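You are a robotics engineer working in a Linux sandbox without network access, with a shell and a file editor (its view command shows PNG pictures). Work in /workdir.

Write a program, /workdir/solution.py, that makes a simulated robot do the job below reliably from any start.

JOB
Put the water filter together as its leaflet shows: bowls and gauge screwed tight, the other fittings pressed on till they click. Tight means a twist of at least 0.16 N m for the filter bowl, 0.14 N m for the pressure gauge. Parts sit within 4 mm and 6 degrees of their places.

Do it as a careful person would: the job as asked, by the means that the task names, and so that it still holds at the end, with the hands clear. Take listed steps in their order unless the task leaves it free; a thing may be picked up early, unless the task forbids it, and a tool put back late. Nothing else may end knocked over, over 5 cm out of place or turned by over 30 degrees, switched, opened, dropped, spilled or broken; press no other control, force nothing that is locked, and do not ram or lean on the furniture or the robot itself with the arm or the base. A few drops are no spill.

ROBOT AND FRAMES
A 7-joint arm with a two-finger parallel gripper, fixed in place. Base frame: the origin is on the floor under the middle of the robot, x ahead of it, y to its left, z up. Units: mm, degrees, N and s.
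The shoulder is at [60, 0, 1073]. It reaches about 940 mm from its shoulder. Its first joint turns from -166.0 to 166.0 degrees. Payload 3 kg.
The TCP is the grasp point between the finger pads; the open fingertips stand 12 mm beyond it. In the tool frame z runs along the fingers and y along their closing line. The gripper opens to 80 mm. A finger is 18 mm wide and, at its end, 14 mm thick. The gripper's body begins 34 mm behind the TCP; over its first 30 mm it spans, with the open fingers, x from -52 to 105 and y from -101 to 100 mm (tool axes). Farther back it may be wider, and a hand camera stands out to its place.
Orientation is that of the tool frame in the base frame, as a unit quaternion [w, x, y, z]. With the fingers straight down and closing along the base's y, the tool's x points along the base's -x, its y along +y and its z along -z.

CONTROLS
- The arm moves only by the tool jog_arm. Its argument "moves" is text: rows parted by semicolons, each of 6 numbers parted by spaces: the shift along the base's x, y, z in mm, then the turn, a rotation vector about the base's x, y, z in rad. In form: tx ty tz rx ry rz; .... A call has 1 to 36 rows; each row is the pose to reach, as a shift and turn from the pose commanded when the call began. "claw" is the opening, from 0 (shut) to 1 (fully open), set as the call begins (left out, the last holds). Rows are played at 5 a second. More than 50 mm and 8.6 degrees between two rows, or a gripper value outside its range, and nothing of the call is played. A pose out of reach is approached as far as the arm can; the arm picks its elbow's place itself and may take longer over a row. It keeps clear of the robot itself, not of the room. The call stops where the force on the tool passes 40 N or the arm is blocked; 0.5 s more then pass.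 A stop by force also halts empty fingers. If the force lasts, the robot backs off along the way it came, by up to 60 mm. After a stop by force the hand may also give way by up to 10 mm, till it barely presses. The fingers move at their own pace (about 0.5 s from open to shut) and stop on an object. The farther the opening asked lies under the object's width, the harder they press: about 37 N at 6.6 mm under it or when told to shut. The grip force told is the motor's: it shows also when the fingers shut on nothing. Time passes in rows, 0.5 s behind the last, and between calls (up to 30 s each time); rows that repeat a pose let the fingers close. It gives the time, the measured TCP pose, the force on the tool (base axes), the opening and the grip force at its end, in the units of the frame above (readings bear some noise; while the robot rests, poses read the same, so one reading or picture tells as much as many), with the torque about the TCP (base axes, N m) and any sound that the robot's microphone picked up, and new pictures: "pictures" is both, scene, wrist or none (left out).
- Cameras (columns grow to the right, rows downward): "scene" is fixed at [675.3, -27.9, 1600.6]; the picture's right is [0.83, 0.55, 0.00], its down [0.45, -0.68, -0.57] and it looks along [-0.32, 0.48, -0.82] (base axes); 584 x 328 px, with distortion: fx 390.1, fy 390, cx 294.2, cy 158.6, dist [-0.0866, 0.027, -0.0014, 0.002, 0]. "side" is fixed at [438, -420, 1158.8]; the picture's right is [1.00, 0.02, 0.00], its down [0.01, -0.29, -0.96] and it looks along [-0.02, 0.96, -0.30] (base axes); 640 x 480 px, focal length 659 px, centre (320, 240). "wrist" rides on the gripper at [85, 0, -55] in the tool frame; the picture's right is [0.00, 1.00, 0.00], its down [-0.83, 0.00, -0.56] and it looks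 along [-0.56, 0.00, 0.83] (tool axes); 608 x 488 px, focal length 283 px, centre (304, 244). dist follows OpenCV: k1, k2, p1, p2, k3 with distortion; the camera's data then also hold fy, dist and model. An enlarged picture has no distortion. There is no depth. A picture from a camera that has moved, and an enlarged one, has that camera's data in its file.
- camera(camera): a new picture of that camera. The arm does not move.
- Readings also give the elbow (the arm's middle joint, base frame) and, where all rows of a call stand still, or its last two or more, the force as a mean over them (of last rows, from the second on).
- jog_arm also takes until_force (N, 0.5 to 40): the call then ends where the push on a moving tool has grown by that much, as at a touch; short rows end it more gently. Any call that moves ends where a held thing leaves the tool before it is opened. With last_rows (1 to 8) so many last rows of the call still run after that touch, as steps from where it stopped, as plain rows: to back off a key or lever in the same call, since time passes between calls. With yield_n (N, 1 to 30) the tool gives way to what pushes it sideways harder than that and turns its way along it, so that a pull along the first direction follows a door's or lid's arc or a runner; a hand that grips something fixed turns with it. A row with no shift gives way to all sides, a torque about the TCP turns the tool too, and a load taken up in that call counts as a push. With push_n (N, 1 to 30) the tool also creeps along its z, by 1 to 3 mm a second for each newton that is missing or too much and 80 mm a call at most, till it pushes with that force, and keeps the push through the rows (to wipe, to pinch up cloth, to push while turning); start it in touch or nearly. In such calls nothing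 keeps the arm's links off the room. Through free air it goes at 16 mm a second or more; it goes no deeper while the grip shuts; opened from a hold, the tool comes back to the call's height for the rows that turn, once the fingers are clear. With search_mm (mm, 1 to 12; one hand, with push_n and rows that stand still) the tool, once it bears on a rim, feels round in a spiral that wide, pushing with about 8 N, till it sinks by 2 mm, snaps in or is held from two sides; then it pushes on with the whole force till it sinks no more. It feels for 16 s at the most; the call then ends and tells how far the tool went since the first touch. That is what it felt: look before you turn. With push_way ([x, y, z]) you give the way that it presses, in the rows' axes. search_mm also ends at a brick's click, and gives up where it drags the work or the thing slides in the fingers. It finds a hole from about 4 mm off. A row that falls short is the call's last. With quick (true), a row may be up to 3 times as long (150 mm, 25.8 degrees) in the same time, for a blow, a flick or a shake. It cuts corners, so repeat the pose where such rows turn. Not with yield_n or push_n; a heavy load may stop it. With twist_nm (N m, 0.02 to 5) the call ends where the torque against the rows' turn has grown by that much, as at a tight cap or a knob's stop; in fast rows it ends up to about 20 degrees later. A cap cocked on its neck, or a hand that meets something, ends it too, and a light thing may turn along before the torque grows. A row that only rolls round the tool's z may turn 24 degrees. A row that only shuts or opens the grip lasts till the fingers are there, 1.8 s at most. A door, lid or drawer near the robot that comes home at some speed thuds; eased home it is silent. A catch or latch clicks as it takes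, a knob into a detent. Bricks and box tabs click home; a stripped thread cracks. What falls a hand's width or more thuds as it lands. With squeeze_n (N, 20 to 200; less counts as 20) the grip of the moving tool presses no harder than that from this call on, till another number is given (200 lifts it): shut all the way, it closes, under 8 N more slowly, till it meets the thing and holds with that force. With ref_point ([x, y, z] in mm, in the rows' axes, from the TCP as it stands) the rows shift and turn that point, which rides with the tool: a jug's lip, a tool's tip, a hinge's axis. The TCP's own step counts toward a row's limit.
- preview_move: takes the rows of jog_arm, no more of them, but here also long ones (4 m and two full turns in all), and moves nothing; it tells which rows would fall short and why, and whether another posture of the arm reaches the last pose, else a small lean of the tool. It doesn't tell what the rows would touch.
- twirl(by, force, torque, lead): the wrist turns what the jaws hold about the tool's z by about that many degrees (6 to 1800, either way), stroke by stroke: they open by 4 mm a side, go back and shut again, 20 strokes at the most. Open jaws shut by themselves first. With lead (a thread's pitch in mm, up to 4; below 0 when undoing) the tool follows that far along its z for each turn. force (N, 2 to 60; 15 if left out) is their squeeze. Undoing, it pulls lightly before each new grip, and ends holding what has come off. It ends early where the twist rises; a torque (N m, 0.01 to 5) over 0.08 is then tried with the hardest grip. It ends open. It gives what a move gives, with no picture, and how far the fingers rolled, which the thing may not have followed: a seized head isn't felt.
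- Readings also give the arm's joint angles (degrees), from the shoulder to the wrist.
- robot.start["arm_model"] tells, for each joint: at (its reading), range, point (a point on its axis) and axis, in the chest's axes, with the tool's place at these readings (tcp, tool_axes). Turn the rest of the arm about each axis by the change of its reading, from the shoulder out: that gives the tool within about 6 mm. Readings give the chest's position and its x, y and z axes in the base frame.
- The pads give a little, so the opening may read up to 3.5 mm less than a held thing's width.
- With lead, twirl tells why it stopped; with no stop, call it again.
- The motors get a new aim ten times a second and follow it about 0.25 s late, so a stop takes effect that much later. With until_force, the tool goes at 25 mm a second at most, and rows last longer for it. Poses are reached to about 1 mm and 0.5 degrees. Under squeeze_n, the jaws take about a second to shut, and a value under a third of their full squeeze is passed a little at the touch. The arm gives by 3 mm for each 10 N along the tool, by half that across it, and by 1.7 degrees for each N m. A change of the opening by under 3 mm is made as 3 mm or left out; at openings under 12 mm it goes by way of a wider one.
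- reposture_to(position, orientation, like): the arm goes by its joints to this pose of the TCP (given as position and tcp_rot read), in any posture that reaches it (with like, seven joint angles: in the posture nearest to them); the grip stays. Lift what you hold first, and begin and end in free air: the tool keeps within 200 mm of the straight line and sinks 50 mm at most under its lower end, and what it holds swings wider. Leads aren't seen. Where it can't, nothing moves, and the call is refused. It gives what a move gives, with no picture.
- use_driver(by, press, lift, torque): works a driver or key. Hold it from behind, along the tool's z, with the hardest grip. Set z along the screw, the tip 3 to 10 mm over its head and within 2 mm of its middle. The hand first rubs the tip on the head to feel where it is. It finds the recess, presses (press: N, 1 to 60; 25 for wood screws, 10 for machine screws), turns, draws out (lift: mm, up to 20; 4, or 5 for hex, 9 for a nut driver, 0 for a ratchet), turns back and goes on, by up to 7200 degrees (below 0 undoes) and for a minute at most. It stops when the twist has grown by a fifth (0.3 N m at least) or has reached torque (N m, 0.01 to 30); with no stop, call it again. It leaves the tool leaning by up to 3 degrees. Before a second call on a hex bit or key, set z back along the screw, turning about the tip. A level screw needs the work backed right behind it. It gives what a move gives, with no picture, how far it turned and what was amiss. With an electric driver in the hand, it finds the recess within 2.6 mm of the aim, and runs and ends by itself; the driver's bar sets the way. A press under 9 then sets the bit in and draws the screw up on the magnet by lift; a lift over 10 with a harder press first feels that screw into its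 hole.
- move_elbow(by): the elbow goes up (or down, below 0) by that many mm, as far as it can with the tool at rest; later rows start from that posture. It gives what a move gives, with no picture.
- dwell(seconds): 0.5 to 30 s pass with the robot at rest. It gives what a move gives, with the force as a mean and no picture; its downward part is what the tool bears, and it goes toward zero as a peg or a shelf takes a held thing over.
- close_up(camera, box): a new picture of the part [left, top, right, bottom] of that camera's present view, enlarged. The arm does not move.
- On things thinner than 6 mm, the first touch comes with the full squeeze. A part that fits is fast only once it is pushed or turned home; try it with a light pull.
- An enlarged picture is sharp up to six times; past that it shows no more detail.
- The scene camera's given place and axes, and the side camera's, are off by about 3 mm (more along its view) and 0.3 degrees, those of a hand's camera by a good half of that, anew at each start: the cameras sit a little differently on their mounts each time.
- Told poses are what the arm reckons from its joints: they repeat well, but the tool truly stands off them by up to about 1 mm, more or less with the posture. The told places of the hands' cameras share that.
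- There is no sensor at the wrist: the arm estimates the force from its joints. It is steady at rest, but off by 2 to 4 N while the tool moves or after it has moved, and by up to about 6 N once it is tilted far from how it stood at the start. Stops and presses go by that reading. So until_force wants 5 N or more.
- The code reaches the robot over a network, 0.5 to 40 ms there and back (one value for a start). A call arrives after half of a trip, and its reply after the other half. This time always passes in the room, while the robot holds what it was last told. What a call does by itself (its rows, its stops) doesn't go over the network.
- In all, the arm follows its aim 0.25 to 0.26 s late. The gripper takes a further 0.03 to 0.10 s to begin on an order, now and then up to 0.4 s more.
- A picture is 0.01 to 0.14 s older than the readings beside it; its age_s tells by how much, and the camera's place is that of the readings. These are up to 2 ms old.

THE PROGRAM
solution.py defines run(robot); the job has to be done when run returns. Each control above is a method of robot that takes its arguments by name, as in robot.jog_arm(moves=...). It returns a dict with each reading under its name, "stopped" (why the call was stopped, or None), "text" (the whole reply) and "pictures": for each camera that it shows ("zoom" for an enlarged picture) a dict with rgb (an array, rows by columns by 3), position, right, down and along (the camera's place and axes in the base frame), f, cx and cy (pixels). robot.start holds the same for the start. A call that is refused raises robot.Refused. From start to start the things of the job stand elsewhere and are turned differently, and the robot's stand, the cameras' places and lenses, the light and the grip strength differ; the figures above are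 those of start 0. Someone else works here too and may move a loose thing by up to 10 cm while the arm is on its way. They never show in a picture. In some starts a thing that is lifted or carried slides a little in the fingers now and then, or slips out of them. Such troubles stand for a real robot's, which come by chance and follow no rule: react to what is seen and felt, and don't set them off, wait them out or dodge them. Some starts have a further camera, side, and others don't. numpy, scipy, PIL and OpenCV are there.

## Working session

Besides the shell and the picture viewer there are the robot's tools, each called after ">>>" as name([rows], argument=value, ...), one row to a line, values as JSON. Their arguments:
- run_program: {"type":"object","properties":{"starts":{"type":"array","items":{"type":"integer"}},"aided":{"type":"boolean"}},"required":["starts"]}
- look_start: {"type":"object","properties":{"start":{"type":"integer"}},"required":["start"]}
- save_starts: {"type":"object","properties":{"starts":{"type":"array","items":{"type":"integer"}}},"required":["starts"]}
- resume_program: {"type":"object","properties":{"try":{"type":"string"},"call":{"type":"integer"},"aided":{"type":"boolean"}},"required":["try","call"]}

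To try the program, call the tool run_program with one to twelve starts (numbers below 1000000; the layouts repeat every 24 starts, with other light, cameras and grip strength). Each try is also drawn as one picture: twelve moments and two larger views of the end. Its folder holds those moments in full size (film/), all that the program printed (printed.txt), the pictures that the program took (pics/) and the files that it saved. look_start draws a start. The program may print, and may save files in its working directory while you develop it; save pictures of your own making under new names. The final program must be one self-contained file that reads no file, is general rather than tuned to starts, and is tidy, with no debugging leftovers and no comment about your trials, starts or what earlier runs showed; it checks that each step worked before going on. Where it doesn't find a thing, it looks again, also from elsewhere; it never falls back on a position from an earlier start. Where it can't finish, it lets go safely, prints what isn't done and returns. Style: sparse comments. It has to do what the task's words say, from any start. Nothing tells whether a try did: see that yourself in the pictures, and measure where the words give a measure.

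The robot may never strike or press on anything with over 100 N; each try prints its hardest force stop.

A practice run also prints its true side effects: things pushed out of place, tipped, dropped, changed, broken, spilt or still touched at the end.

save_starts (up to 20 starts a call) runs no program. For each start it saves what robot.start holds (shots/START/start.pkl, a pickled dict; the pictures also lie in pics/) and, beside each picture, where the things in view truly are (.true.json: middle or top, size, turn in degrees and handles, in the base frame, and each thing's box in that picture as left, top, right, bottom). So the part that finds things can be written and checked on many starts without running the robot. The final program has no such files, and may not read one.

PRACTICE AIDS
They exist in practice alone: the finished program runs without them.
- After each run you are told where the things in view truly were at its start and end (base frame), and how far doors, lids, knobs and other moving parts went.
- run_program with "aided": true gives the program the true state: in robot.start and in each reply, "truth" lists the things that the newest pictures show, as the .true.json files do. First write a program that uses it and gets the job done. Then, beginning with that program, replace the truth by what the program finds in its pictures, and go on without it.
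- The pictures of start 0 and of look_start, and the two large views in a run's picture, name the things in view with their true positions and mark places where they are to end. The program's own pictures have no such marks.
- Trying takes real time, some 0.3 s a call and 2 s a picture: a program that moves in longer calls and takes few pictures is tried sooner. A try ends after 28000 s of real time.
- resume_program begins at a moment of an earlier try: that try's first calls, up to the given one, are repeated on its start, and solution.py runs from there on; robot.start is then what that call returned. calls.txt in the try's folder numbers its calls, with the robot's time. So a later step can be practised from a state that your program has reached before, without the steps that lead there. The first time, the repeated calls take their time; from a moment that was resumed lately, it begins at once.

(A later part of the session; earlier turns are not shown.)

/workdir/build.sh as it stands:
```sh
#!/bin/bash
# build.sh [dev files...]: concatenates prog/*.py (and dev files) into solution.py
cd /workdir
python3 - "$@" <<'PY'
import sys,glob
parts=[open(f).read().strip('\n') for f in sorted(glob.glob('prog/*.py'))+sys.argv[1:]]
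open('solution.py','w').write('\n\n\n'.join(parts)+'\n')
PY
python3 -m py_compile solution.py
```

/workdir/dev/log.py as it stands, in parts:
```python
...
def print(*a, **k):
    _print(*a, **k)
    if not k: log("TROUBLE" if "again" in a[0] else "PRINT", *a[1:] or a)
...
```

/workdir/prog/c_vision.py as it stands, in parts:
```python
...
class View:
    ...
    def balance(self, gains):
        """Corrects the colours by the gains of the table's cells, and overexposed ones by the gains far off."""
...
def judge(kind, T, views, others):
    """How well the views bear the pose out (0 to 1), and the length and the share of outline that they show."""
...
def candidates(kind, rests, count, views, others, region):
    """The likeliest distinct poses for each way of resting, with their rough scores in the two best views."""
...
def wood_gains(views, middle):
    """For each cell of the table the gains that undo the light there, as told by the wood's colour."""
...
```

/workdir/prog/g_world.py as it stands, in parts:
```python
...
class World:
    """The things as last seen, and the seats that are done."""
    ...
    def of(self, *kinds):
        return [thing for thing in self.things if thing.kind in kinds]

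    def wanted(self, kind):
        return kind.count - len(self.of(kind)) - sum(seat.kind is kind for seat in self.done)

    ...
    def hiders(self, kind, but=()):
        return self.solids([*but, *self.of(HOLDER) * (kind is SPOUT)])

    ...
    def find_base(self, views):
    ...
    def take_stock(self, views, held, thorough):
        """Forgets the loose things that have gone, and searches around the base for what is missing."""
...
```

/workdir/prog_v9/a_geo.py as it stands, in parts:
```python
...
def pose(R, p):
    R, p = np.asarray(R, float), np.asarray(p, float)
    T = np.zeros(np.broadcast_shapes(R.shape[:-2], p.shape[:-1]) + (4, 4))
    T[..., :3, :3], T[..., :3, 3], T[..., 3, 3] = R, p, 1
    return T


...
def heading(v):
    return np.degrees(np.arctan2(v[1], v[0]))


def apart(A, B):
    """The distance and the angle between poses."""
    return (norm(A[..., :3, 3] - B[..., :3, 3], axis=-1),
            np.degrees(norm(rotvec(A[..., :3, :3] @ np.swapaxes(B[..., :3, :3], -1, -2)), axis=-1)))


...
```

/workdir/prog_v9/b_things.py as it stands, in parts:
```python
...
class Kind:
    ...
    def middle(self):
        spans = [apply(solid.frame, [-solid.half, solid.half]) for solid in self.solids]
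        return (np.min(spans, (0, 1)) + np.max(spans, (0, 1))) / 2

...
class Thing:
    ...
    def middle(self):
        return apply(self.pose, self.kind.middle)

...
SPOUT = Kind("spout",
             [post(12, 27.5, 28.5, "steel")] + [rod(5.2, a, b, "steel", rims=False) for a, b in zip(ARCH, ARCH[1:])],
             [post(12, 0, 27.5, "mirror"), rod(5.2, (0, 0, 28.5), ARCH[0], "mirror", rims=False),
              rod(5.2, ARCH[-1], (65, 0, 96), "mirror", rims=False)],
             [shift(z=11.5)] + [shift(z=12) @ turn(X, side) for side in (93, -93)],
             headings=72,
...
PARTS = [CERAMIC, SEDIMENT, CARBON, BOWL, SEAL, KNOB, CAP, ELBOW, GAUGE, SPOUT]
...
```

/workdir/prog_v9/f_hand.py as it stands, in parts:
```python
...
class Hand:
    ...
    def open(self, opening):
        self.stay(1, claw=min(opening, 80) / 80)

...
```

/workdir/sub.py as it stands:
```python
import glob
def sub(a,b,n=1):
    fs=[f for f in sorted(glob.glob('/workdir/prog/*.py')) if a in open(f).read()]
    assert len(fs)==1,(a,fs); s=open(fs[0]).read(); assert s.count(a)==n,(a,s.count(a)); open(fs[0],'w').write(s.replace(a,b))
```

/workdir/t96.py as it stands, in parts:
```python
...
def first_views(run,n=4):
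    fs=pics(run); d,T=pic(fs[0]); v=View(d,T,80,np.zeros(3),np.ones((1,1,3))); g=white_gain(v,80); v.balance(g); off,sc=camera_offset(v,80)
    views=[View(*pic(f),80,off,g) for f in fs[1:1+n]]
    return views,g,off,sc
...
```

View /workdir/tmp/top.png

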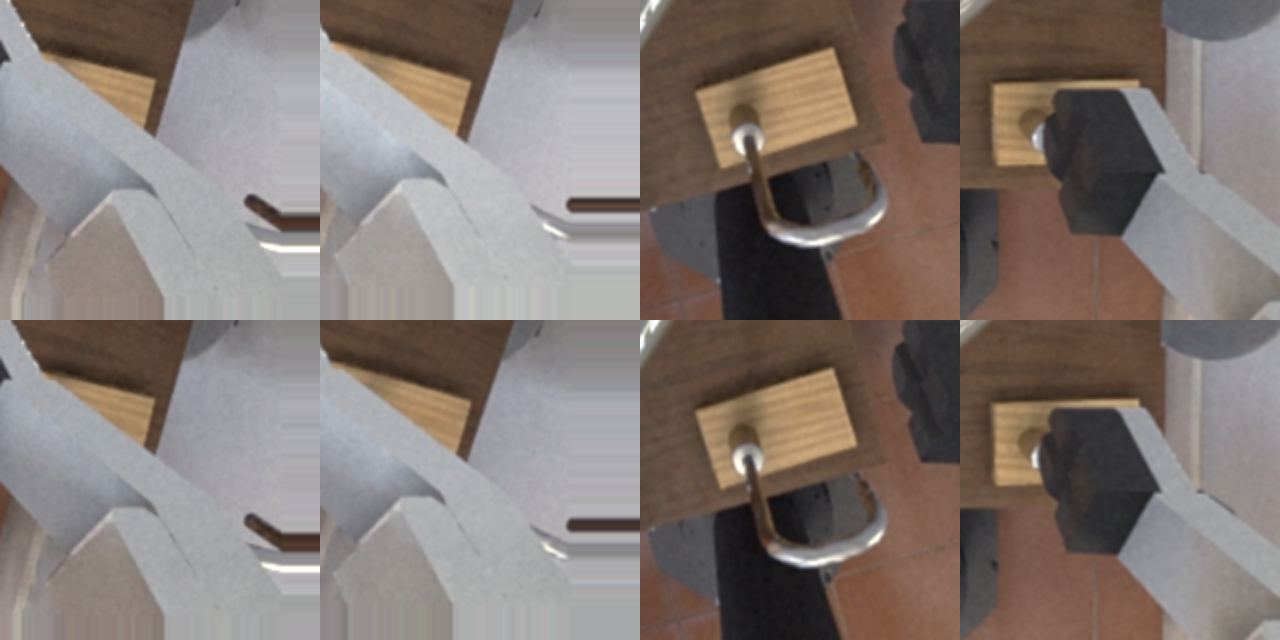

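```bash
cd /workdir; export OMP_NUM_THREADS=1; python3 - <<'E'
from sub import sub
sub('''    headings: int = 24
''','''    headings: int = 24
    tries: int = 3
''')
sub('''             headings=72,
''','''             headings=72, tries=10,
''')
sub("candidates(kind, kind.rests, count + 3, views","candidates(kind, kind.rests, count + kind.tries, views")
sub('''        if score < 0.5 or apart(T, thing.pose)[1] > 3.5:
            thing.pose, thing.seat = T, thing.seat if score >= 0.5 else None
''','''        if score < 0.5 or apart(T, thing.pose)[1] > 3.5:
            thing.pose, thing.seat = T, thing.seat if score >= 0.5 else None
''')
E
cat > t97.py <<'E'
__name__='x'
exec(open('/workdir/t96.py').read())
for s in sys.argv[1:]:
    t=time.time(); views,g,off,sc=first_views('078_start'+s); w=World(arm)
    w.find_base(views[:1]); g=g*wood_gains(views,w.base.pose[:2,3])
    for v in views: v.balance(g)
    w.find_base(views); w.take_stock(views,None,False)
    print(s,[k.name for k in PARTS if w.wanted(k)>0],[(x.middle.round(),round(heading(x.pose[:2,0])),round(judge(SPOUT,x.pose,views,w.hiders(SPOUT,[x]))[0],2)) for x in w.of(SPOUT)],len(w.things),round(time.time()-t),flush=True)
E
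timeout 280 python3 t97.py 311 300 302 304 > tmp/a.txt 2>&1 & timeout 280 python3 t97.py 303 307 310 309; wait; cat tmp/a.txt; grep -n "doesn't stand\|not to be" runs/077_start183/log.txt; grep -B12 -A8 "doesn't stand" runs/077_start183/log.txt | cut -c1-170 | grep -v "^    #"
```

```text
Traceback (most recent call last):
  File "/workdir/t97.py", line 2, in <module>
    exec(open('/workdir/t96.py').read())
    ~~~~^^^^^^^^^^^^^^^^^^^^^^^^^^^^^^^^
  File "<string>", line 1, in <module>
  File "<string>", line 3, in <module>
  File "<string>", line 240, in <module>
AttributeError: 'NoneType' object has no attribute '__dict__'. Did you mean: '__dir__'?
713:TROUBLE the inlet elbow doesn't stand right on its stub
730:TROUBLE not to be seen: inlet elbow
  follow filter base True score 0.72 share 0.16 moved [0.3 0.8 0. ] 0.0 err [0.5 1.8 0. ] tilt 0.0/0 yaw -9.1/-9.0
  in hand: err [ 0.1  1.2 -0.3] tilt 0.3/0 yaw 171.0/-9.0
  follow filter base True score 0.73 share 0.26 moved [0.2 0.1 0. ] 0.1 err [0.7 1.9 0. ] tilt 0.0/0 yaw -9.0/-9.0
  fit seat inlet elbow score 0.72>0.85 share 0.33 by [1.1 0.4 2. ] [-0.   0.1  8.6] err [ 0.2  1.5 -0. ] tilt 0.1/0 yaw 179.6/0.0
TROUBLE the inlet elbow doesn't stand right on its stub
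[59] call 570 cpu 169
[60] call 574 cpu 169
survey
Traceback (most recent call last):
  File "/workdir/t97.py", line 2, in <module>
    exec(open('/workdir/t96.py').read())
    ~~~~^^^^^^^^^^^^^^^^^^^^^^^^^^^^^^^^
  File "<string>", line 1, in <module>
  File "<string>", line 3, in <module>
  File "<string>", line 240, in <module>
    return _process_class(cls, init, repr, eq, order, unsafe_hash,
                          frozen, match_args, kw_only, slots,
                          weakref_slot)
    and _is_type(type, cls, dataclasses, dataclasses.KW_ONLY,
        ~~~~~~~~^^^^^^^^^^^^^^^^^^^^^^^^^^^^^^^^^^^^^^^^^^^^^
                 _is_kw_only))):
                 ^^^^^^^^^^^^
    ns = sys.modules.get(cls.__module__).__dict__
         ^^^^^^^^^^^^^^^^^^^^^^^^^^^^^^^^^^^^^^^^
AttributeError: 'NoneType' object has no attribute '__dict__'. Did you mean: '__dir__'?
```

```bash
cd /workdir; export OMP_NUM_THREADS=1; sed -i "1d; s#exec(open('/workdir/t96.py').read())#exec(open('/workdir/t96.py').read().split('if __name__')[0])#" t97.py
timeout 280 python3 t97.py 311 300 302 304 > tmp/a.txt 2>&1 & timeout 280 python3 t97.py 303 307 310 309; wait; cat tmp/a.txt
```

```text
303 [] [(array([452., 335., 814.]), -28, np.float64(0.69))] 24 82
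307 [] [(array([387., 309., 814.]), -36, np.float64(0.67))] 22 83
310 [] [(array([503., 271., 814.]), -35, np.float64(0.68))] 23 84
311 [] [(array([396., 297., 814.]), -45, np.float64(0.66))] 22 82
300 [] [(array([387., 281., 814.]), -34, np.float64(0.73))] 23 84
302 [] [(array([ 483., -166.,  814.]), -88, np.float64(0.69))] 23 86
```

```bash
cd /workdir; awk 'length>120' prog/*.py; ./build.sh; cp -r prog prog_v10; diff -r prog_v9 prog; md5sum solution.py
```

```text
diff -r prog_v9/b_things.py prog/b_things.py
16a17
>     tries: int = 3
140c141
<              headings=72,
---
>              headings=72, tries=10,
diff -r prog_v9/c_vision.py prog/c_vision.py
307c307
<     starts += [(T, RESTING, 0) for T, _ in candidates(kind, kind.rests, count + 3, views, others, region)]
---
>     starts += [(T, RESTING, 0) for T, _ in candidates(kind, kind.rests, count + kind.tries, views, others, region)]
diff -r prog_v9/g_world.py prog/g_world.py
246a247,256
>     def cramped(self, site):
>         """Whether the hand would lack room at a seat in the front row, with the spout where it stands."""
>         gone = [self.base, *(part for part in self.of(*PARTS) if part.kind is not SPOUT)]
>         for count, seat in enumerate(SEATS):
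>             if seat.is_fast and seat.kind.is_squat and seat not in self.done:
>                 relief = self.relief(gone, Thing(assembly(SEATS[:count]), site).solids)
>                 if Planner(self.arm, seat.kind).ease(site @ seat.place, relief) > 7.5:
>                     return True
>         return False
> 
248c258
<         """Moves toward a site at which the base faces the robot and leaves room to take every part."""
---
>         """Moves toward a site at which the base faces the robot and leaves room to take and fit every part."""
252c262
<         if not (base.kind.grips and (backward or stuck)):
---
>         if not (base.kind.grips and (backward or stuck or self.cramped(base.pose))):
264c274
<             if not any(self.hemmed_in(stuck, [solid.moved(sites[k]) for solid in bulk])):
---
>             if not (any(self.hemmed_in(stuck, [solid.moved(sites[k]) for solid in bulk])) or self.cramped(sites[k])):
4367ce02a20a36c2419d29fc54c1c7fe  solution.py
```

>>> run_program(starts=[312,313,314,315,316,317,318,319,320,321,322,327], aided=false)

```text
start 312: the program ran to its end; ended at 1219 s after 580 calls; force stops 0; side effects: none; picture: runs/079_start312/film.png
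truly, at the start (base frame, mm): filter base middle [495.0, 502.0, 770.0], turned -45.0 degrees; cartridge seal middle [585.0, 605.0, 736.0], turned -55.0 degrees; sediment cartridge middle [394.0, 775.0, 777.0], turned -69.0 degrees; cartridge seal middle [317.0, 581.0, 736.0], turned 133.0 degrees; carbon cartridge middle [296.0, 528.0, 777.0], turned 125.0 degrees; cartridge seal middle [647.0, 545.0, 736.0], turned -104.0 degrees; ceramic cartridge middle [221.0, 416.0, 777.0], turned -96.0 degrees; filter bowl middle [731.0, 458.0, 758.0], turned 122.0 degrees; filter bowl middle [666.0, 370.0, 758.0], turned -35.0 degrees; filter bowl middle [554.0, 288.0, 758.0], turned 130.0 degrees; inlet elbow middle [350.0, 373.0, 740.0], turned -155.0 degrees; pressure gauge middle [392.0, 426.0, 744.0], turned 144.0 degrees; drain cap middle [107.0, 531.0, 740.0], turned -15.0 degrees; tap knob middle [147.0, 607.0, 742.0], turned -176.0 degrees; filter spout middle [491.0, 214.0, 815.0], turned -31.0 degrees; spout holder middle [488.0, 216.0, 743.0], turned -31.0 degrees
truly, at the end (base frame, mm): filter base middle [493.0, 500.0, 770.0], turned -44.0 degrees; cartridge seal middle [450.0, 577.0, 784.0], turned -91.0 degrees; sediment cartridge middle [450.0, 577.0, 837.0], turned -176.0 degrees; cartridge seal middle [572.0, 460.0, 784.0], turned -117.0 degrees; carbon cartridge middle [512.0, 519.0, 837.0], turned 111.0 degrees; cartridge seal middle [511.0, 519.0, 784.0], turned -177.0 degrees; ceramic cartridge middle [573.0, 460.0, 837.0], turned -5.0 degrees; filter bowl middle [573.0, 460.0, 828.0], turned 9.0 degrees; filter bowl middle [511.0, 519.0, 828.0], turned 136.0 degrees; filter bowl middle [450.0, 577.0, 828.0], turned 46.0 degrees; inlet elbow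 middle [384.0, 546.0, 778.0], turned -43.0 degrees; pressure gauge middle [427.0, 506.0, 776.0], turned 161.0 degrees; drain cap middle [464.0, 470.0, 772.0], turned -162.0 degrees; tap knob middle [502.0, 434.0, 774.0], turned -10.0 degrees; filter spout middle [561.0, 377.0, 836.0], turned -44.0 degrees; spout holder middle [488.0, 217.0, 743.0], turned -32.0 degrees
The filter is put together.

start 313: the program ran to its end; ended at 1280 s after 643 calls; force stops 0; side effects: none; picture: runs/079_start313/film.png
truly, at the start (base frame, mm): filter base middle [692.0, 75.0, 770.0], turned -95.0 degrees; cartridge seal middle [479.0, 76.0, 736.0], turned 45.0 degrees; sediment cartridge middle [523.0, 202.0, 777.0], turned -62.0 degrees; cartridge seal middle [456.0, -3.0, 736.0], turned 44.0 degrees; carbon cartridge middle [864.0, 100.0, 777.0], turned -23.0 degrees; cartridge seal middle [557.0, 132.0, 736.0], turned -165.0 degrees; ceramic cartridge middle [865.0, 342.0, 777.0], turned 100.0 degrees; filter bowl middle [821.0, -139.0, 758.0], turned 32.0 degrees; filter bowl middle [705.0, -120.0, 796.0], turned 0.0 degrees; filter bowl middle [614.0, -134.0, 758.0], turned 134.0 degrees; inlet elbow middle [687.0, 393.0, 740.0], turned -101.0 degrees; pressure gauge middle [601.0, 334.0, 744.0], turned -41.0 degrees; drain cap middle [641.0, 248.0, 740.0], turned -148.0 degrees; tap knob middle [554.0, 39.0, 742.0], turned 66.0 degrees; filter spout middle [503.0, -109.0, 815.0], turned -102.0 degrees; spout holder middle [504.0, -106.0, 743.0], turned -102.0 degrees
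truly, at the end (base frame, mm): filter base middle [683.0, 74.0, 770.0], turned -95.0 degrees; cartridge seal middle [708.0, 72.0, 784.0], turned -64.0 degrees; sediment cartridge middle [716.0, 156.0, 837.0], turned -112.0 degrees; cartridge seal middle [715.0, 156.0, 784.0], turned 8.0 degrees; carbon cartridge middle [708.0, 72.0, 837.0], turned 108.0 degrees; cartridge seal middle [701.0, -13.0, 784.0], turned 147.0 degrees; ceramic cartridge middle [702.0, -13.0, 837.0], turned -115.0 degrees; filter bowl middle [702.0, -13.0, 828.0], turned -56.0 degrees; filter bowl middle [709.0, 71.0, 828.0], turned -169.0 degrees; filter bowl middle [715.0, 156.0, 828.0], turned -42.0 degrees; inlet elbow middle [650.0, 187.0, 778.0], turned -94.0 degrees; pressure gauge middle [645.0, 129.0, 776.0], turned 150.0 degrees; drain cap middle [641.0, 77.0, 772.0], turned -106.0 degrees; tap knob middle [637.0, 25.0, 774.0], turned 32.0 degrees; filter spout middle [630.0, -56.0, 836.0], turned -95.0 degrees; spout holder middle [504.0, -106.0, 743.0], turned -102.0 degrees
Looking again: the inlet elbow doesn't stand right on its stub
Looking again: not to be seen: inlet elbow
The filter is put together.

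start 314: the program ran to its end; ended at 1198 s after 589 calls; force stops 0; side effects: none; picture: runs/079_start314/film.png
truly, at the start (base frame, mm): filter base middle [548.0, -383.0, 770.0], turned 59.0 degrees; cartridge seal middle [605.0, -26.0, 736.0], turned -141.0 degrees; sediment cartridge middle [658.0, -196.0, 777.0], turned -176.0 degrees; cartridge seal middle [767.0, -277.0, 736.0], turned 43.0 degrees; carbon cartridge middle [612.0, -112.0, 777.0], turned 124.0 degrees; cartridge seal middle [699.0, -250.0, 736.0], turned 41.0 degrees; ceramic cartridge middle [699.0, -76.0, 777.0], turned -168.0 degrees; filter bowl middle [455.0, -600.0, 758.0], turned 73.0 degrees; filter bowl middle [319.0, -480.0, 758.0], turned 27.0 degrees; filter bowl middle [385.0, -363.0, 758.0], turned -98.0 degrees; inlet elbow middle [785.0, -169.0, 740.0], turned -26.0 degrees; pressure gauge middle [525.0, -33.0, 744.0], turned -124.0 degrees; drain cap middle [346.0, -137.0, 740.0], turned 37.0 degrees; tap knob middle [444.0, -164.0, 742.0], turned 158.0 degrees; filter spout middle [275.0, -312.0, 815.0], turned -135.0 degrees; jar lid middle [718.0, 4.0, 738.0], turned -45.0 degrees
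truly, at the end (base frame, mm): filter base middle [549.0, -404.0, 770.0], turned -131.0 degrees; cartridge seal middle [512.0, -485.0, 784.0], turned -19.0 degrees; sediment cartridge middle [624.0, -357.0, 837.0], turned 83.0 degrees; cartridge seal middle [568.0, -421.0, 784.0], turned -177.0 degrees; carbon cartridge middle [569.0, -421.0, 837.0], turned -37.0 degrees; cartridge seal middle [624.0, -356.0, 784.0], turned 74.0 degrees; ceramic cartridge middle [513.0, -486.0, 837.0], turned 168.0 degrees; filter bowl middle [624.0, -357.0, 828.0], turned 20.0 degrees; filter bowl middle [568.0, -421.0, 828.0], turned -101.0 degrees; filter bowl middle [513.0, -485.0, 828.0], turned 171.0 degrees; inlet elbow middle [589.0, -293.0, 778.0], turned -131.0 degrees; pressure gauge middle [551.0, -337.0, 776.0], turned 61.0 degrees; drain cap middle [517.0, -377.0, 772.0], turned -124.0 degrees; tap knob middle [483.0, -416.0, 774.0], turned 12.0 degrees; filter spout middle [430.0, -478.0, 836.0], turned -131.0 degrees; water filter leaflet middle [742.0, -522.0, 863.0], turned -135.0 degrees
The filter is put together.

start 315: the program ran to its end; ended at 1184 s after 555 calls; force stops 0; side effects: none; picture: runs/079_start315/film.png
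truly, at the start (base frame, mm): filter base middle [467.0, 597.0, 770.0], turned -48.0 degrees; cartridge seal middle [353.0, 790.0, 736.0], turned 53.0 degrees; sediment cartridge middle [328.0, 544.0, 777.0], turned -52.0 degrees; cartridge seal middle [298.0, 668.0, 736.0], turned -164.0 degrees; carbon cartridge middle [511.0, 767.0, 777.0], turned -124.0 degrees; cartridge seal middle [291.0, 484.0, 736.0], turned 152.0 degrees; ceramic cartridge middle [239.0, 706.0, 777.0], turned -136.0 degrees; filter bowl middle [699.0, 540.0, 758.0], turned 121.0 degrees; filter bowl middle [666.0, 398.0, 758.0], turned -64.0 degrees; filter bowl middle [604.0, 323.0, 796.0], turned 38.0 degrees; inlet elbow middle [251.0, 598.0, 740.0], turned -63.0 degrees; pressure gauge middle [165.0, 592.0, 744.0], turned 99.0 degrees; drain cap middle [538.0, 418.0, 740.0], turned 50.0 degrees; tap knob middle [354.0, 443.0, 742.0], turned -99.0 degrees; filter spout middle [475.0, 310.0, 815.0], turned -59.0 degrees; spout holder middle [473.0, 313.0, 743.0], turned -59.0 degrees
truly, at the end (base frame, mm): filter base middle [469.0, 595.0, 770.0], turned -48.0 degrees; cartridge seal middle [545.0, 550.0, 784.0], turned -26.0 degrees; sediment cartridge middle [431.0, 676.0, 837.0], turned -138.0 degrees; cartridge seal middle [488.0, 613.0, 784.0], turned -62.0 degrees; carbon cartridge middle [489.0, 613.0, 837.0], turned 157.0 degrees; cartridge seal middle [431.0, 676.0, 784.0], turned 134.0 degrees; ceramic cartridge middle [545.0, 550.0, 837.0], turned 146.0 degrees; filter bowl middle [546.0, 550.0, 828.0], turned 1.0 degrees; filter bowl middle [431.0, 676.0, 828.0], turned -168.0 degrees; filter bowl middle [488.0, 613.0, 828.0], turned -40.0 degrees; inlet elbow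 middle [363.0, 649.0, 778.0], turned -47.0 degrees; pressure gauge middle [403.0, 606.0, 776.0], turned -128.0 degrees; drain cap middle [438.0, 567.0, 772.0], turned -44.0 degrees; tap knob middle [473.0, 529.0, 774.0], turned 108.0 degrees; filter spout middle [528.0, 468.0, 836.0], turned -48.0 degrees; spout holder middle [473.0, 313.0, 743.0], turned -59.0 degrees
The filter is put together.

start 316: the program ran to its end; ended at 1246 s after 603 calls; force stops 0; side effects: none; picture: runs/079_start316/film.png
truly, at the start (base frame, mm): filter base middle [354.0, 573.0, 770.0], turned -45.0 degrees; cartridge seal middle [335.0, 762.0, 736.0], turned 57.0 degrees; sediment cartridge middle [72.0, 584.0, 777.0], turned 58.0 degrees; cartridge seal middle [39.0, 669.0, 736.0], turned -52.0 degrees; carbon cartridge middle [159.0, 775.0, 777.0], turned 80.0 degrees; cartridge seal middle [186.0, 638.0, 736.0], turned 128.0 degrees; ceramic cartridge middle [293.0, 449.0, 777.0], turned -138.0 degrees; filter bowl middle [535.0, 561.0, 758.0], turned -110.0 degrees; filter bowl middle [448.0, 675.0, 758.0], turned 156.0 degrees; filter bowl middle [636.0, 480.0, 758.0], turned 9.0 degrees; inlet elbow middle [206.0, 516.0, 740.0], turned -129.0 degrees; pressure gauge middle [142.0, 699.0, 744.0], turned 3.0 degrees; drain cap middle [385.0, 373.0, 740.0], turned 161.0 degrees; tap knob middle [519.0, 436.0, 742.0], turned -44.0 degrees; filter spout middle [355.0, 303.0, 815.0], turned -47.0 degrees; jar lid middle [31.0, 754.0, 738.0], turned 45.0 degrees
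truly, at the end (base frame, mm): filter base middle [354.0, 574.0, 770.0], turned -45.0 degrees; cartridge seal middle [432.0, 532.0, 784.0], turned 103.0 degrees; sediment cartridge middle [313.0, 652.0, 837.0], turned 119.0 degrees; cartridge seal middle [372.0, 592.0, 784.0], turned -68.0 degrees; carbon cartridge middle [373.0, 593.0, 837.0], turned -116.0 degrees; cartridge seal middle [313.0, 652.0, 784.0], turned -37.0 degrees; ceramic cartridge middle [432.0, 533.0, 837.0], turned 118.0 degrees; filter bowl middle [433.0, 532.0, 828.0], turned 7.0 degrees; filter bowl middle [373.0, 593.0, 828.0], turned 15.0 degrees; filter bowl middle [313.0, 653.0, 828.0], turned -8.0 degrees; inlet elbow middle [246.0, 623.0, 778.0], turned -44.0 degrees; pressure gauge middle [288.0, 581.0, 776.0], turned -146.0 degrees; drain cap middle [325.0, 544.0, 772.0], turned -20.0 degrees; tap knob middle [362.0, 508.0, 774.0], turned 178.0 degrees; filter spout middle [419.0, 450.0, 836.0], turned -45.0 degrees; spout holder middle [353.0, 307.0, 743.0], turned -48.0 degrees
The filter is put together.

start 317: the program ran to its end; ended at 1541 s after 731 calls; force stops 0; side effects: none; picture: runs/079_start317/film.png
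truly, at the start (base frame, mm): filter base middle [460.0, 467.0, 770.0], turned -45.0 degrees; cartridge seal middle [568.0, 321.0, 736.0], turned 131.0 degrees; sediment cartridge middle [273.0, 557.0, 777.0], turned 111.0 degrees; cartridge seal middle [443.0, 661.0, 736.0], turned 34.0 degrees; carbon cartridge middle [352.0, 606.0, 777.0], turned 45.0 degrees; cartridge seal middle [296.0, 666.0, 736.0], turned 46.0 degrees; ceramic cartridge middle [337.0, 800.0, 777.0], turned 70.0 degrees; filter bowl middle [718.0, 348.0, 758.0], turned -123.0 degrees; filter bowl middle [630.0, 481.0, 758.0], turned -76.0 degrees; filter bowl middle [333.0, 269.0, 758.0], turned -21.0 degrees; inlet elbow middle [206.0, 422.0, 740.0], turned -146.0 degrees; pressure gauge middle [295.0, 391.0, 744.0], turned 72.0 degrees; drain cap middle [165.0, 548.0, 740.0], turned 169.0 degrees; tap knob middle [220.0, 620.0, 742.0], turned 35.0 degrees; filter spout middle [459.0, 198.0, 815.0], turned -43.0 degrees; jar lid middle [137.0, 648.0, 738.0], turned 45.0 degrees
truly, at the end (base frame, mm): filter base middle [459.0, 464.0, 770.0], turned -45.0 degrees; cartridge seal middle [418.0, 542.0, 784.0], turned 10.0 degrees; sediment cartridge middle [418.0, 542.0, 837.0], turned 125.0 degrees; cartridge seal middle [477.0, 482.0, 784.0], turned 30.0 degrees; carbon cartridge middle [477.0, 482.0, 837.0], turned 179.0 degrees; cartridge seal middle [537.0, 422.0, 784.0], turned 30.0 degrees; ceramic cartridge middle [537.0, 422.0, 837.0], turned 84.0 degrees; filter bowl middle [418.0, 543.0, 828.0], turned -105.0 degrees; filter bowl middle [478.0, 482.0, 828.0], turned -16.0 degrees; filter bowl middle [537.0, 422.0, 828.0], turned 60.0 degrees; inlet elbow middle [351.0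, 513.0, 778.0], turned -46.0 degrees; pressure gauge middle [393.0, 471.0, 776.0], turned -64.0 degrees; drain cap middle [429.0, 434.0, 772.0], turned 17.0 degrees; tap knob middle [466.0, 397.0, 774.0], turned -158.0 degrees; filter spout middle [523.0, 339.0, 836.0], turned -46.0 degrees; spout holder middle [476.0, 215.0, 743.0], turned -61.0 degrees
Looking again: stopped in row 14: the held thing left the tool; the commanded pose is now the measured one
Looking again: stopped in row 4: the held thing left the tool; the commanded pose is now the measured one
Looking again: stopped in row 1: the held thing left the tool; the commanded pose is now the measured one
The filter is put together.

start 318: the program ran to its end; ended at 1277 s after 625 calls; force stops 0; side effects: none; picture: runs/079_start318/film.png
truly, at the start (base frame, mm): filter base middle [495.0, 361.0, 770.0], turned -45.0 degrees; cartridge seal middle [349.0, 154.0, 736.0], turned 124.0 degrees; sediment cartridge middle [534.0, 475.0, 777.0], turned -158.0 degrees; cartridge seal middle [431.0, 674.0, 736.0], turned -121.0 degrees; carbon cartridge middle [464.0, 559.0, 777.0], turned -64.0 degrees; cartridge seal middle [286.0, 278.0, 736.0], turned 14.0 degrees; ceramic cartridge middle [299.0, 346.0, 777.0], turned -132.0 degrees; filter bowl middle [679.0, 242.0, 758.0], turned 148.0 degrees; filter bowl middle [392.0, 288.0, 758.0], turned 123.0 degrees; filter bowl middle [644.0, 105.0, 758.0], turned 89.0 degrees; inlet elbow middle [189.0, 416.0, 740.0], turned -66.0 degrees; pressure gauge middle [385.0, 549.0, 744.0], turned 92.0 degrees; drain cap middle [568.0, 202.0, 740.0], turned -176.0 degrees; tap knob middle [366.0, 479.0, 742.0], turned 134.0 degrees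; filter spout middle [485.0, 113.0, 815.0], turned -46.0 degrees; spout holder middle [483.0, 116.0, 743.0], turned -46.0 degrees
truly, at the end (base frame, mm): filter base middle [494.0, 358.0, 770.0], turned -45.0 degrees; cartridge seal middle [512.0, 377.0, 784.0], turned 48.0 degrees; sediment cartridge middle [452.0, 436.0, 837.0], turned -8.0 degrees; cartridge seal middle [452.0, 436.0, 784.0], turned 123.0 degrees; carbon cartridge middle [512.0, 377.0, 837.0], turned -4.0 degrees; cartridge seal middle [572.0, 316.0, 784.0], turned -38.0 degrees; ceramic cartridge middle [572.0, 317.0, 837.0], turned 107.0 degrees; filter bowl middle [452.0, 437.0, 828.0], turned 67.0 degrees; filter bowl middle [572.0, 316.0, 828.0], turned 27.0 degrees; filter bowl middle [512.0, 376.0, 828.0], turned -7.0 degrees; inlet elbow middle [386.0, 407.0, 778.0], turned -45.0 degrees; pressure gauge middle [427.0, 365.0, 776.0], turned -89.0 degrees; drain cap middle [464.0, 328.0, 772.0], turned 94.0 degrees; tap knob middle [500.0, 292.0, 774.0], turned -166.0 degrees; filter spout middle [558.0, 234.0, 836.0], turned -45.0 degrees; spout holder middle [483.0, 116.0, 743.0], turned -46.0 degrees
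Looking again: stopped in row 12: the held thing left the tool; the commanded pose is now the measured one
The filter is put together.

start 319: the program ran to its end; ended at 1458 s after 701 calls; force stops 0; side effects: none; picture: runs/079_start319/film.png
truly, at the start (base frame, mm): filter base middle [495.0, 502.0, 770.0], turned -45.0 degrees; cartridge seal middle [550.0, 626.0, 736.0], turned 116.0 degrees; sediment cartridge middle [300.0, 655.0, 777.0], turned 177.0 degrees; cartridge seal middle [448.0, 306.0, 736.0], turned 37.0 degrees; carbon cartridge middle [295.0, 554.0, 777.0], turned -23.0 degrees; cartridge seal middle [413.0, 746.0, 736.0], turned -48.0 degrees; ceramic cartridge middle [226.0, 455.0, 777.0], turned 108.0 degrees; filter bowl middle [739.0, 412.0, 758.0], turned 125.0 degrees; filter bowl middle [677.0, 320.0, 758.0], turned -174.0 degrees; filter bowl middle [596.0, 240.0, 758.0], turned 131.0 degrees; inlet elbow middle [400.0, 391.0, 740.0], turned 38.0 degrees; pressure gauge middle [405.0, 683.0, 744.0], turned 66.0 degrees; drain cap middle [330.0, 440.0, 740.0], turned 99.0 degrees; tap knob middle [626.0, 542.0, 742.0], turned -144.0 degrees; filter spout middle [496.0, 195.0, 815.0], turned -54.0 degrees; spout holder middle [494.0, 197.0, 743.0], turned -54.0 degrees
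truly, at the end (base frame, mm): filter base middle [492.0, 500.0, 770.0], turned -44.0 degrees; cartridge seal middle [450.0, 579.0, 784.0], turned -153.0 degrees; sediment cartridge middle [450.0, 578.0, 837.0], turned 72.0 degrees; cartridge seal middle [571.0, 460.0, 784.0], turned 83.0 degrees; carbon cartridge middle [510.0, 519.0, 837.0], turned 8.0 degrees; cartridge seal middle [511.0, 519.0, 784.0], turned -108.0 degrees; ceramic cartridge middle [571.0, 460.0, 837.0], turned 167.0 degrees; filter bowl middle [571.0, 459.0, 828.0], turned 4.0 degrees; filter bowl middle [450.0, 578.0, 828.0], turned -90.0 degrees; filter bowl middle [511.0, 519.0, 828.0], turned -14.0 degrees; inlet elbow middle [384.0, 548.0, 778.0], turned -42.0 degrees; pressure gauge middle [426.0, 507.0, 776.0], turned 112.0 degrees; drain cap middle [463.0, 470.0, 772.0], turned -67.0 degrees; tap knob middle [500.0, 434.0, 774.0], turned -158.0 degrees; filter spout middle [558.0, 377.0, 836.0], turned -44.0 degrees; spout holder middle [495.0, 198.0, 743.0], turned -54.0 degrees
Looking again: stopped in row 9: the held thing left the tool; the commanded pose is now the measured one
Looking again: the drain cap isn't where it was
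Looking again: the inlet elbow doesn't stand right on its stub
Looking again: not to be seen: inlet elbow
Looking again: the inlet elbow doesn't stand right on its stub
The filter is put together.

start 320: the program ran to its end; ended at 1186 s after 577 calls; force stops 0; side effects: none; picture: runs/079_start320/film.png
truly, at the start (base frame, mm): filter base middle [495.0, 431.0, 770.0], turned -45.0 degrees; cartridge seal middle [347.0, 325.0, 736.0], turned 142.0 degrees; sediment cartridge middle [330.0, 417.0, 777.0], turned 13.0 degrees; cartridge seal middle [546.0, 605.0, 736.0], turned -145.0 degrees; carbon cartridge middle [575.0, 537.0, 777.0], turned 173.0 degrees; cartridge seal middle [671.0, 328.0, 736.0], turned 155.0 degrees; ceramic cartridge middle [235.0, 425.0, 777.0], turned -48.0 degrees; filter bowl middle [664.0, 450.0, 758.0], turned 107.0 degrees; filter bowl middle [410.0, 267.0, 758.0], turned -172.0 degrees; filter bowl middle [601.0, 238.0, 758.0], turned 21.0 degrees; inlet elbow middle [350.0, 521.0, 740.0], turned 71.0 degrees; pressure gauge middle [214.0, 497.0, 744.0], turned 61.0 degrees; drain cap middle [172.0, 416.0, 740.0], turned -100.0 degrees; tap knob middle [263.0, 313.0, 742.0], turned 111.0 degrees; filter spout middle [489.0, 169.0, 815.0], turned -45.0 degrees; jar lid middle [173.0, 612.0, 738.0], turned 45.0 degrees
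truly, at the end (base frame, mm): filter base middle [495.0, 429.0, 770.0], turned -45.0 degrees; cartridge seal middle [513.0, 447.0, 784.0], turned 141.0 degrees; sediment cartridge middle [454.0, 507.0, 837.0], turned 179.0 degrees; cartridge seal middle [574.0, 388.0, 784.0], turned 112.0 degrees; carbon cartridge middle [514.0, 447.0, 837.0], turned -127.0 degrees; cartridge seal middle [453.0, 507.0, 784.0], turned -85.0 degrees; ceramic cartridge middle [574.0, 387.0, 837.0], turned -166.0 degrees; filter bowl middle [514.0, 447.0, 828.0], turned -22.0 degrees; filter bowl middle [574.0, 387.0, 828.0], turned 61.0 degrees; filter bowl middle [453.0, 507.0, 828.0], turned 121.0 degrees; inlet elbow middle [387.0, 477.0, 778.0], turned -44.0 degrees; pressure gauge middle [429.0, 436.0, 776.0], turned -148.0 degrees; drain cap middle [466.0, 399.0, 772.0], turned 111.0 degrees; tap knob middle [503.0, 362.0, 774.0], turned -53.0 degrees; filter spout middle [560.0, 305.0, 836.0], turned -45.0 degrees; spout holder middle [487.0, 172.0, 743.0], turned -46.0 degrees
The filter is put together.

start 321: the program ran to its end; ended at 1494 s after 661 calls; force stops 0; side effects: none; picture: runs/079_start321/film.png
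truly, at the start (base frame, mm): filter base middle [332.0, 502.0, 770.0], turned -42.0 degrees; cartridge seal middle [294.0, 802.0, 736.0], turned -138.0 degrees; sediment cartridge middle [211.0, 362.0, 777.0], turned 145.0 degrees; cartridge seal middle [229.0, 640.0, 736.0], turned 6.0 degrees; carbon cartridge middle [285.0, 709.0, 777.0], turned 121.0 degrees; cartridge seal middle [351.0, 328.0, 736.0], turned 163.0 degrees; ceramic cartridge middle [179.0, 483.0, 777.0], turned 175.0 degrees; filter bowl middle [575.0, 435.0, 758.0], turned 104.0 degrees; filter bowl middle [381.0, 643.0, 758.0], turned 119.0 degrees; filter bowl middle [463.0, 304.0, 758.0], turned 62.0 degrees; inlet elbow middle [143.0, 392.0, 740.0], turned 145.0 degrees; pressure gauge middle [134.0, 692.0, 744.0], turned 178.0 degrees; drain cap middle [477.0, 545.0, 740.0], turned 89.0 degrees; tap knob middle [128.0, 551.0, 742.0], turned 34.0 degrees; filter spout middle [332.0, 220.0, 815.0], turned -53.0 degrees; jar lid middle [31.0, 683.0, 738.0], turned 45.0 degrees
truly, at the end (base frame, mm): filter base middle [332.0, 502.0, 770.0], turned -42.0 degrees; cartridge seal middle [412.0, 463.0, 784.0], turned 88.0 degrees; sediment cartridge middle [287.0, 578.0, 837.0], turned -93.0 degrees; cartridge seal middle [350.0, 520.0, 784.0], turned -109.0 degrees; carbon cartridge middle [349.0, 521.0, 837.0], turned -131.0 degrees; cartridge seal middle [287.0, 578.0, 784.0], turned 120.0 degrees; ceramic cartridge middle [412.0, 464.0, 837.0], turned 148.0 degrees; filter bowl middle [287.0, 578.0, 828.0], turned 73.0 degrees; filter bowl middle [412.0, 463.0, 828.0], turned -5.0 degrees; filter bowl middle [349.0, 521.0, 828.0], turned -1.0 degrees; inlet elbow middle [143.0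, 392.0, 740.0], turned 145.0 degrees; pressure gauge middle [255.0, 524.0, 777.0], turned 23.0 degrees; drain cap middle [477.0, 545.0, 740.0], turned 89.0 degrees; tap knob middle [128.0, 551.0, 742.0], turned 34.0 degrees; filter spout middle [332.0, 220.0, 815.0], turned -53.0 degrees
Looking again: stopped in row 10: the held thing left the tool; the commanded pose is now the measured one
Looking again: not to be seen: pressure gauge
Looking again: stopped in row 4: the held thing left the tool; the commanded pose is now the measured one
Looking again: stopped in row 10: the held thing left the tool; the commanded pose is now the measured one
Looking again: no way to fit the pressure gauge
Looking again: no way to fit the pressure gauge
Looking again: no way to fit the pressure gauge
Looking again: no way to fit the pressure gauge
Looking again: no way to fit the pressure gauge
Looking again: no way to fit the pressure gauge
Looking again: no way to fit the pressure gauge
Not done: pressure gauge, drain cap, tap knob, inlet elbow, spout

start 322: the program ran to its end; ended at 1075 s after 520 calls; force stops 0; side effects: none; picture: runs/079_start322/film.png
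truly, at the start (base frame, mm): filter base middle [492.0, 477.0, 770.0], turned 47.0 degrees; cartridge seal middle [322.0, 641.0, 736.0], turned 65.0 degrees; sediment cartridge middle [143.0, 542.0, 777.0], turned -172.0 degrees; cartridge seal middle [479.0, 716.0, 736.0], turned -170.0 degrees; carbon cartridge middle [413.0, 774.0, 777.0], turned 147.0 degrees; cartridge seal middle [503.0, 317.0, 736.0], turned 36.0 degrees; ceramic cartridge middle [337.0, 749.0, 777.0], turned 20.0 degrees; filter bowl middle [758.0, 430.0, 758.0], turned -179.0 degrees; filter bowl middle [637.0, 441.0, 758.0], turned 46.0 degrees; filter bowl middle [613.0, 235.0, 758.0], turned 92.0 degrees; inlet elbow middle [361.0, 579.0, 740.0], turned 180.0 degrees; pressure gauge middle [281.0, 508.0, 744.0], turned -99.0 degrees; drain cap middle [411.0, 223.0, 740.0], turned 115.0 degrees; tap knob middle [663.0, 298.0, 742.0], turned 169.0 degrees; filter spout middle [489.0, 240.0, 815.0], turned -45.0 degrees; spout holder middle [486.0, 242.0, 743.0], turned -45.0 degrees
truly, at the end (base frame, mm): filter base middle [493.0, 479.0, 770.0], turned 47.0 degrees; cartridge seal middle [415.0, 435.0, 784.0], turned 73.0 degrees; sediment cartridge middle [416.0, 435.0, 837.0], turned 130.0 degrees; cartridge seal middle [474.0, 496.0, 784.0], turned -110.0 degrees; carbon cartridge middle [474.0, 496.0, 837.0], turned -152.0 degrees; cartridge seal middle [532.0, 558.0, 784.0], turned -84.0 degrees; ceramic cartridge middle [532.0, 558.0, 837.0], turned 112.0 degrees; filter bowl middle [532.0, 558.0, 828.0], turned -52.0 degrees; filter bowl middle [415.0, 435.0, 828.0], turned -6.0 degrees; filter bowl middle [474.0, 496.0, 828.0], turned -43.0 degrees; inlet elbow middle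 [447.0, 369.0, 778.0], turned 48.0 degrees; pressure gauge middle [488.0, 412.0, 776.0], turned 144.0 degrees; drain cap middle [523.0, 450.0, 772.0], turned -153.0 degrees; tap knob middle [559.0, 488.0, 774.0], turned 95.0 degrees; filter spout middle [615.0, 547.0, 836.0], turned 46.0 degrees; water filter leaflet middle [699.0, 706.0, 863.0], turned -45.0 degrees
The filter is put together.

start 327: the program ran to its end; ended at 1323 s after 648 calls; force stops 0; side effects: none; picture: runs/079_start327/film.png
truly, at the start (base frame, mm): filter base middle [537.0, 581.0, 770.0], turned 117.0 degrees; cartridge seal middle [349.0, 802.0, 736.0], turned -69.0 degrees; sediment cartridge middle [368.0, 717.0, 777.0], turned 100.0 degrees; cartridge seal middle [265.0, 549.0, 736.0], turned 100.0 degrees; carbon cartridge middle [454.0, 792.0, 777.0], turned 67.0 degrees; cartridge seal middle [257.0, 624.0, 736.0], turned 157.0 degrees; ceramic cartridge middle [183.0, 650.0, 777.0], turned -27.0 degrees; filter bowl middle [764.0, 489.0, 758.0], turned -177.0 degrees; filter bowl middle [651.0, 397.0, 796.0], turned 64.0 degrees; filter bowl middle [596.0, 313.0, 796.0], turned 41.0 degrees; inlet elbow middle [357.0, 386.0, 740.0], turned 127.0 degrees; pressure gauge middle [411.0, 459.0, 744.0], turned 43.0 degrees; drain cap middle [350.0, 468.0, 740.0], turned 155.0 degrees; tap knob middle [533.0, 227.0, 742.0], turned -172.0 degrees; filter spout middle [454.0, 338.0, 815.0], turned -26.0 degrees; jar lid middle [173.0, 754.0, 738.0], turned 45.0 degrees
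truly, at the end (base frame, mm): filter base middle [477.0, 535.0, 770.0], turned -43.0 degrees; cartridge seal middle [557.0, 496.0, 784.0], turned -127.0 degrees; sediment cartridge middle [433.0, 611.0, 837.0], turned -107.0 degrees; cartridge seal middle [433.0, 611.0, 784.0], turned 74.0 degrees; carbon cartridge middle [495.0, 553.0, 837.0], turned 175.0 degrees; cartridge seal middle [495.0, 554.0, 784.0], turned -19.0 degrees; ceramic cartridge middle [557.0, 497.0, 837.0], turned -118.0 degrees; filter bowl middle [558.0, 496.0, 828.0], turned -43.0 degrees; filter bowl middle [433.0, 612.0, 828.0], turned 37.0 degrees; filter bowl middle [495.0, 554.0, 828.0], turned -62.0 degrees; inlet elbow middle [368.0, 579.0, 778.0], turned -45.0 degrees; pressure gauge middle [411.0, 539.0, 776.0], turned 1.0 degrees; drain cap middle [449.0, 504.0, 772.0], turned 112.0 degrees; tap knob middle [487.0, 469.0, 774.0], turned 40.0 degrees; filter spout middle [547.0, 413.0, 836.0], turned -43.0 degrees; spout holder middle [451.0, 340.0, 743.0], turned -26.0 degrees
Looking again: the inlet elbow doesn't stand right on its stub
Looking again: not to be seen: inlet elbow
The filter is put together.
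```

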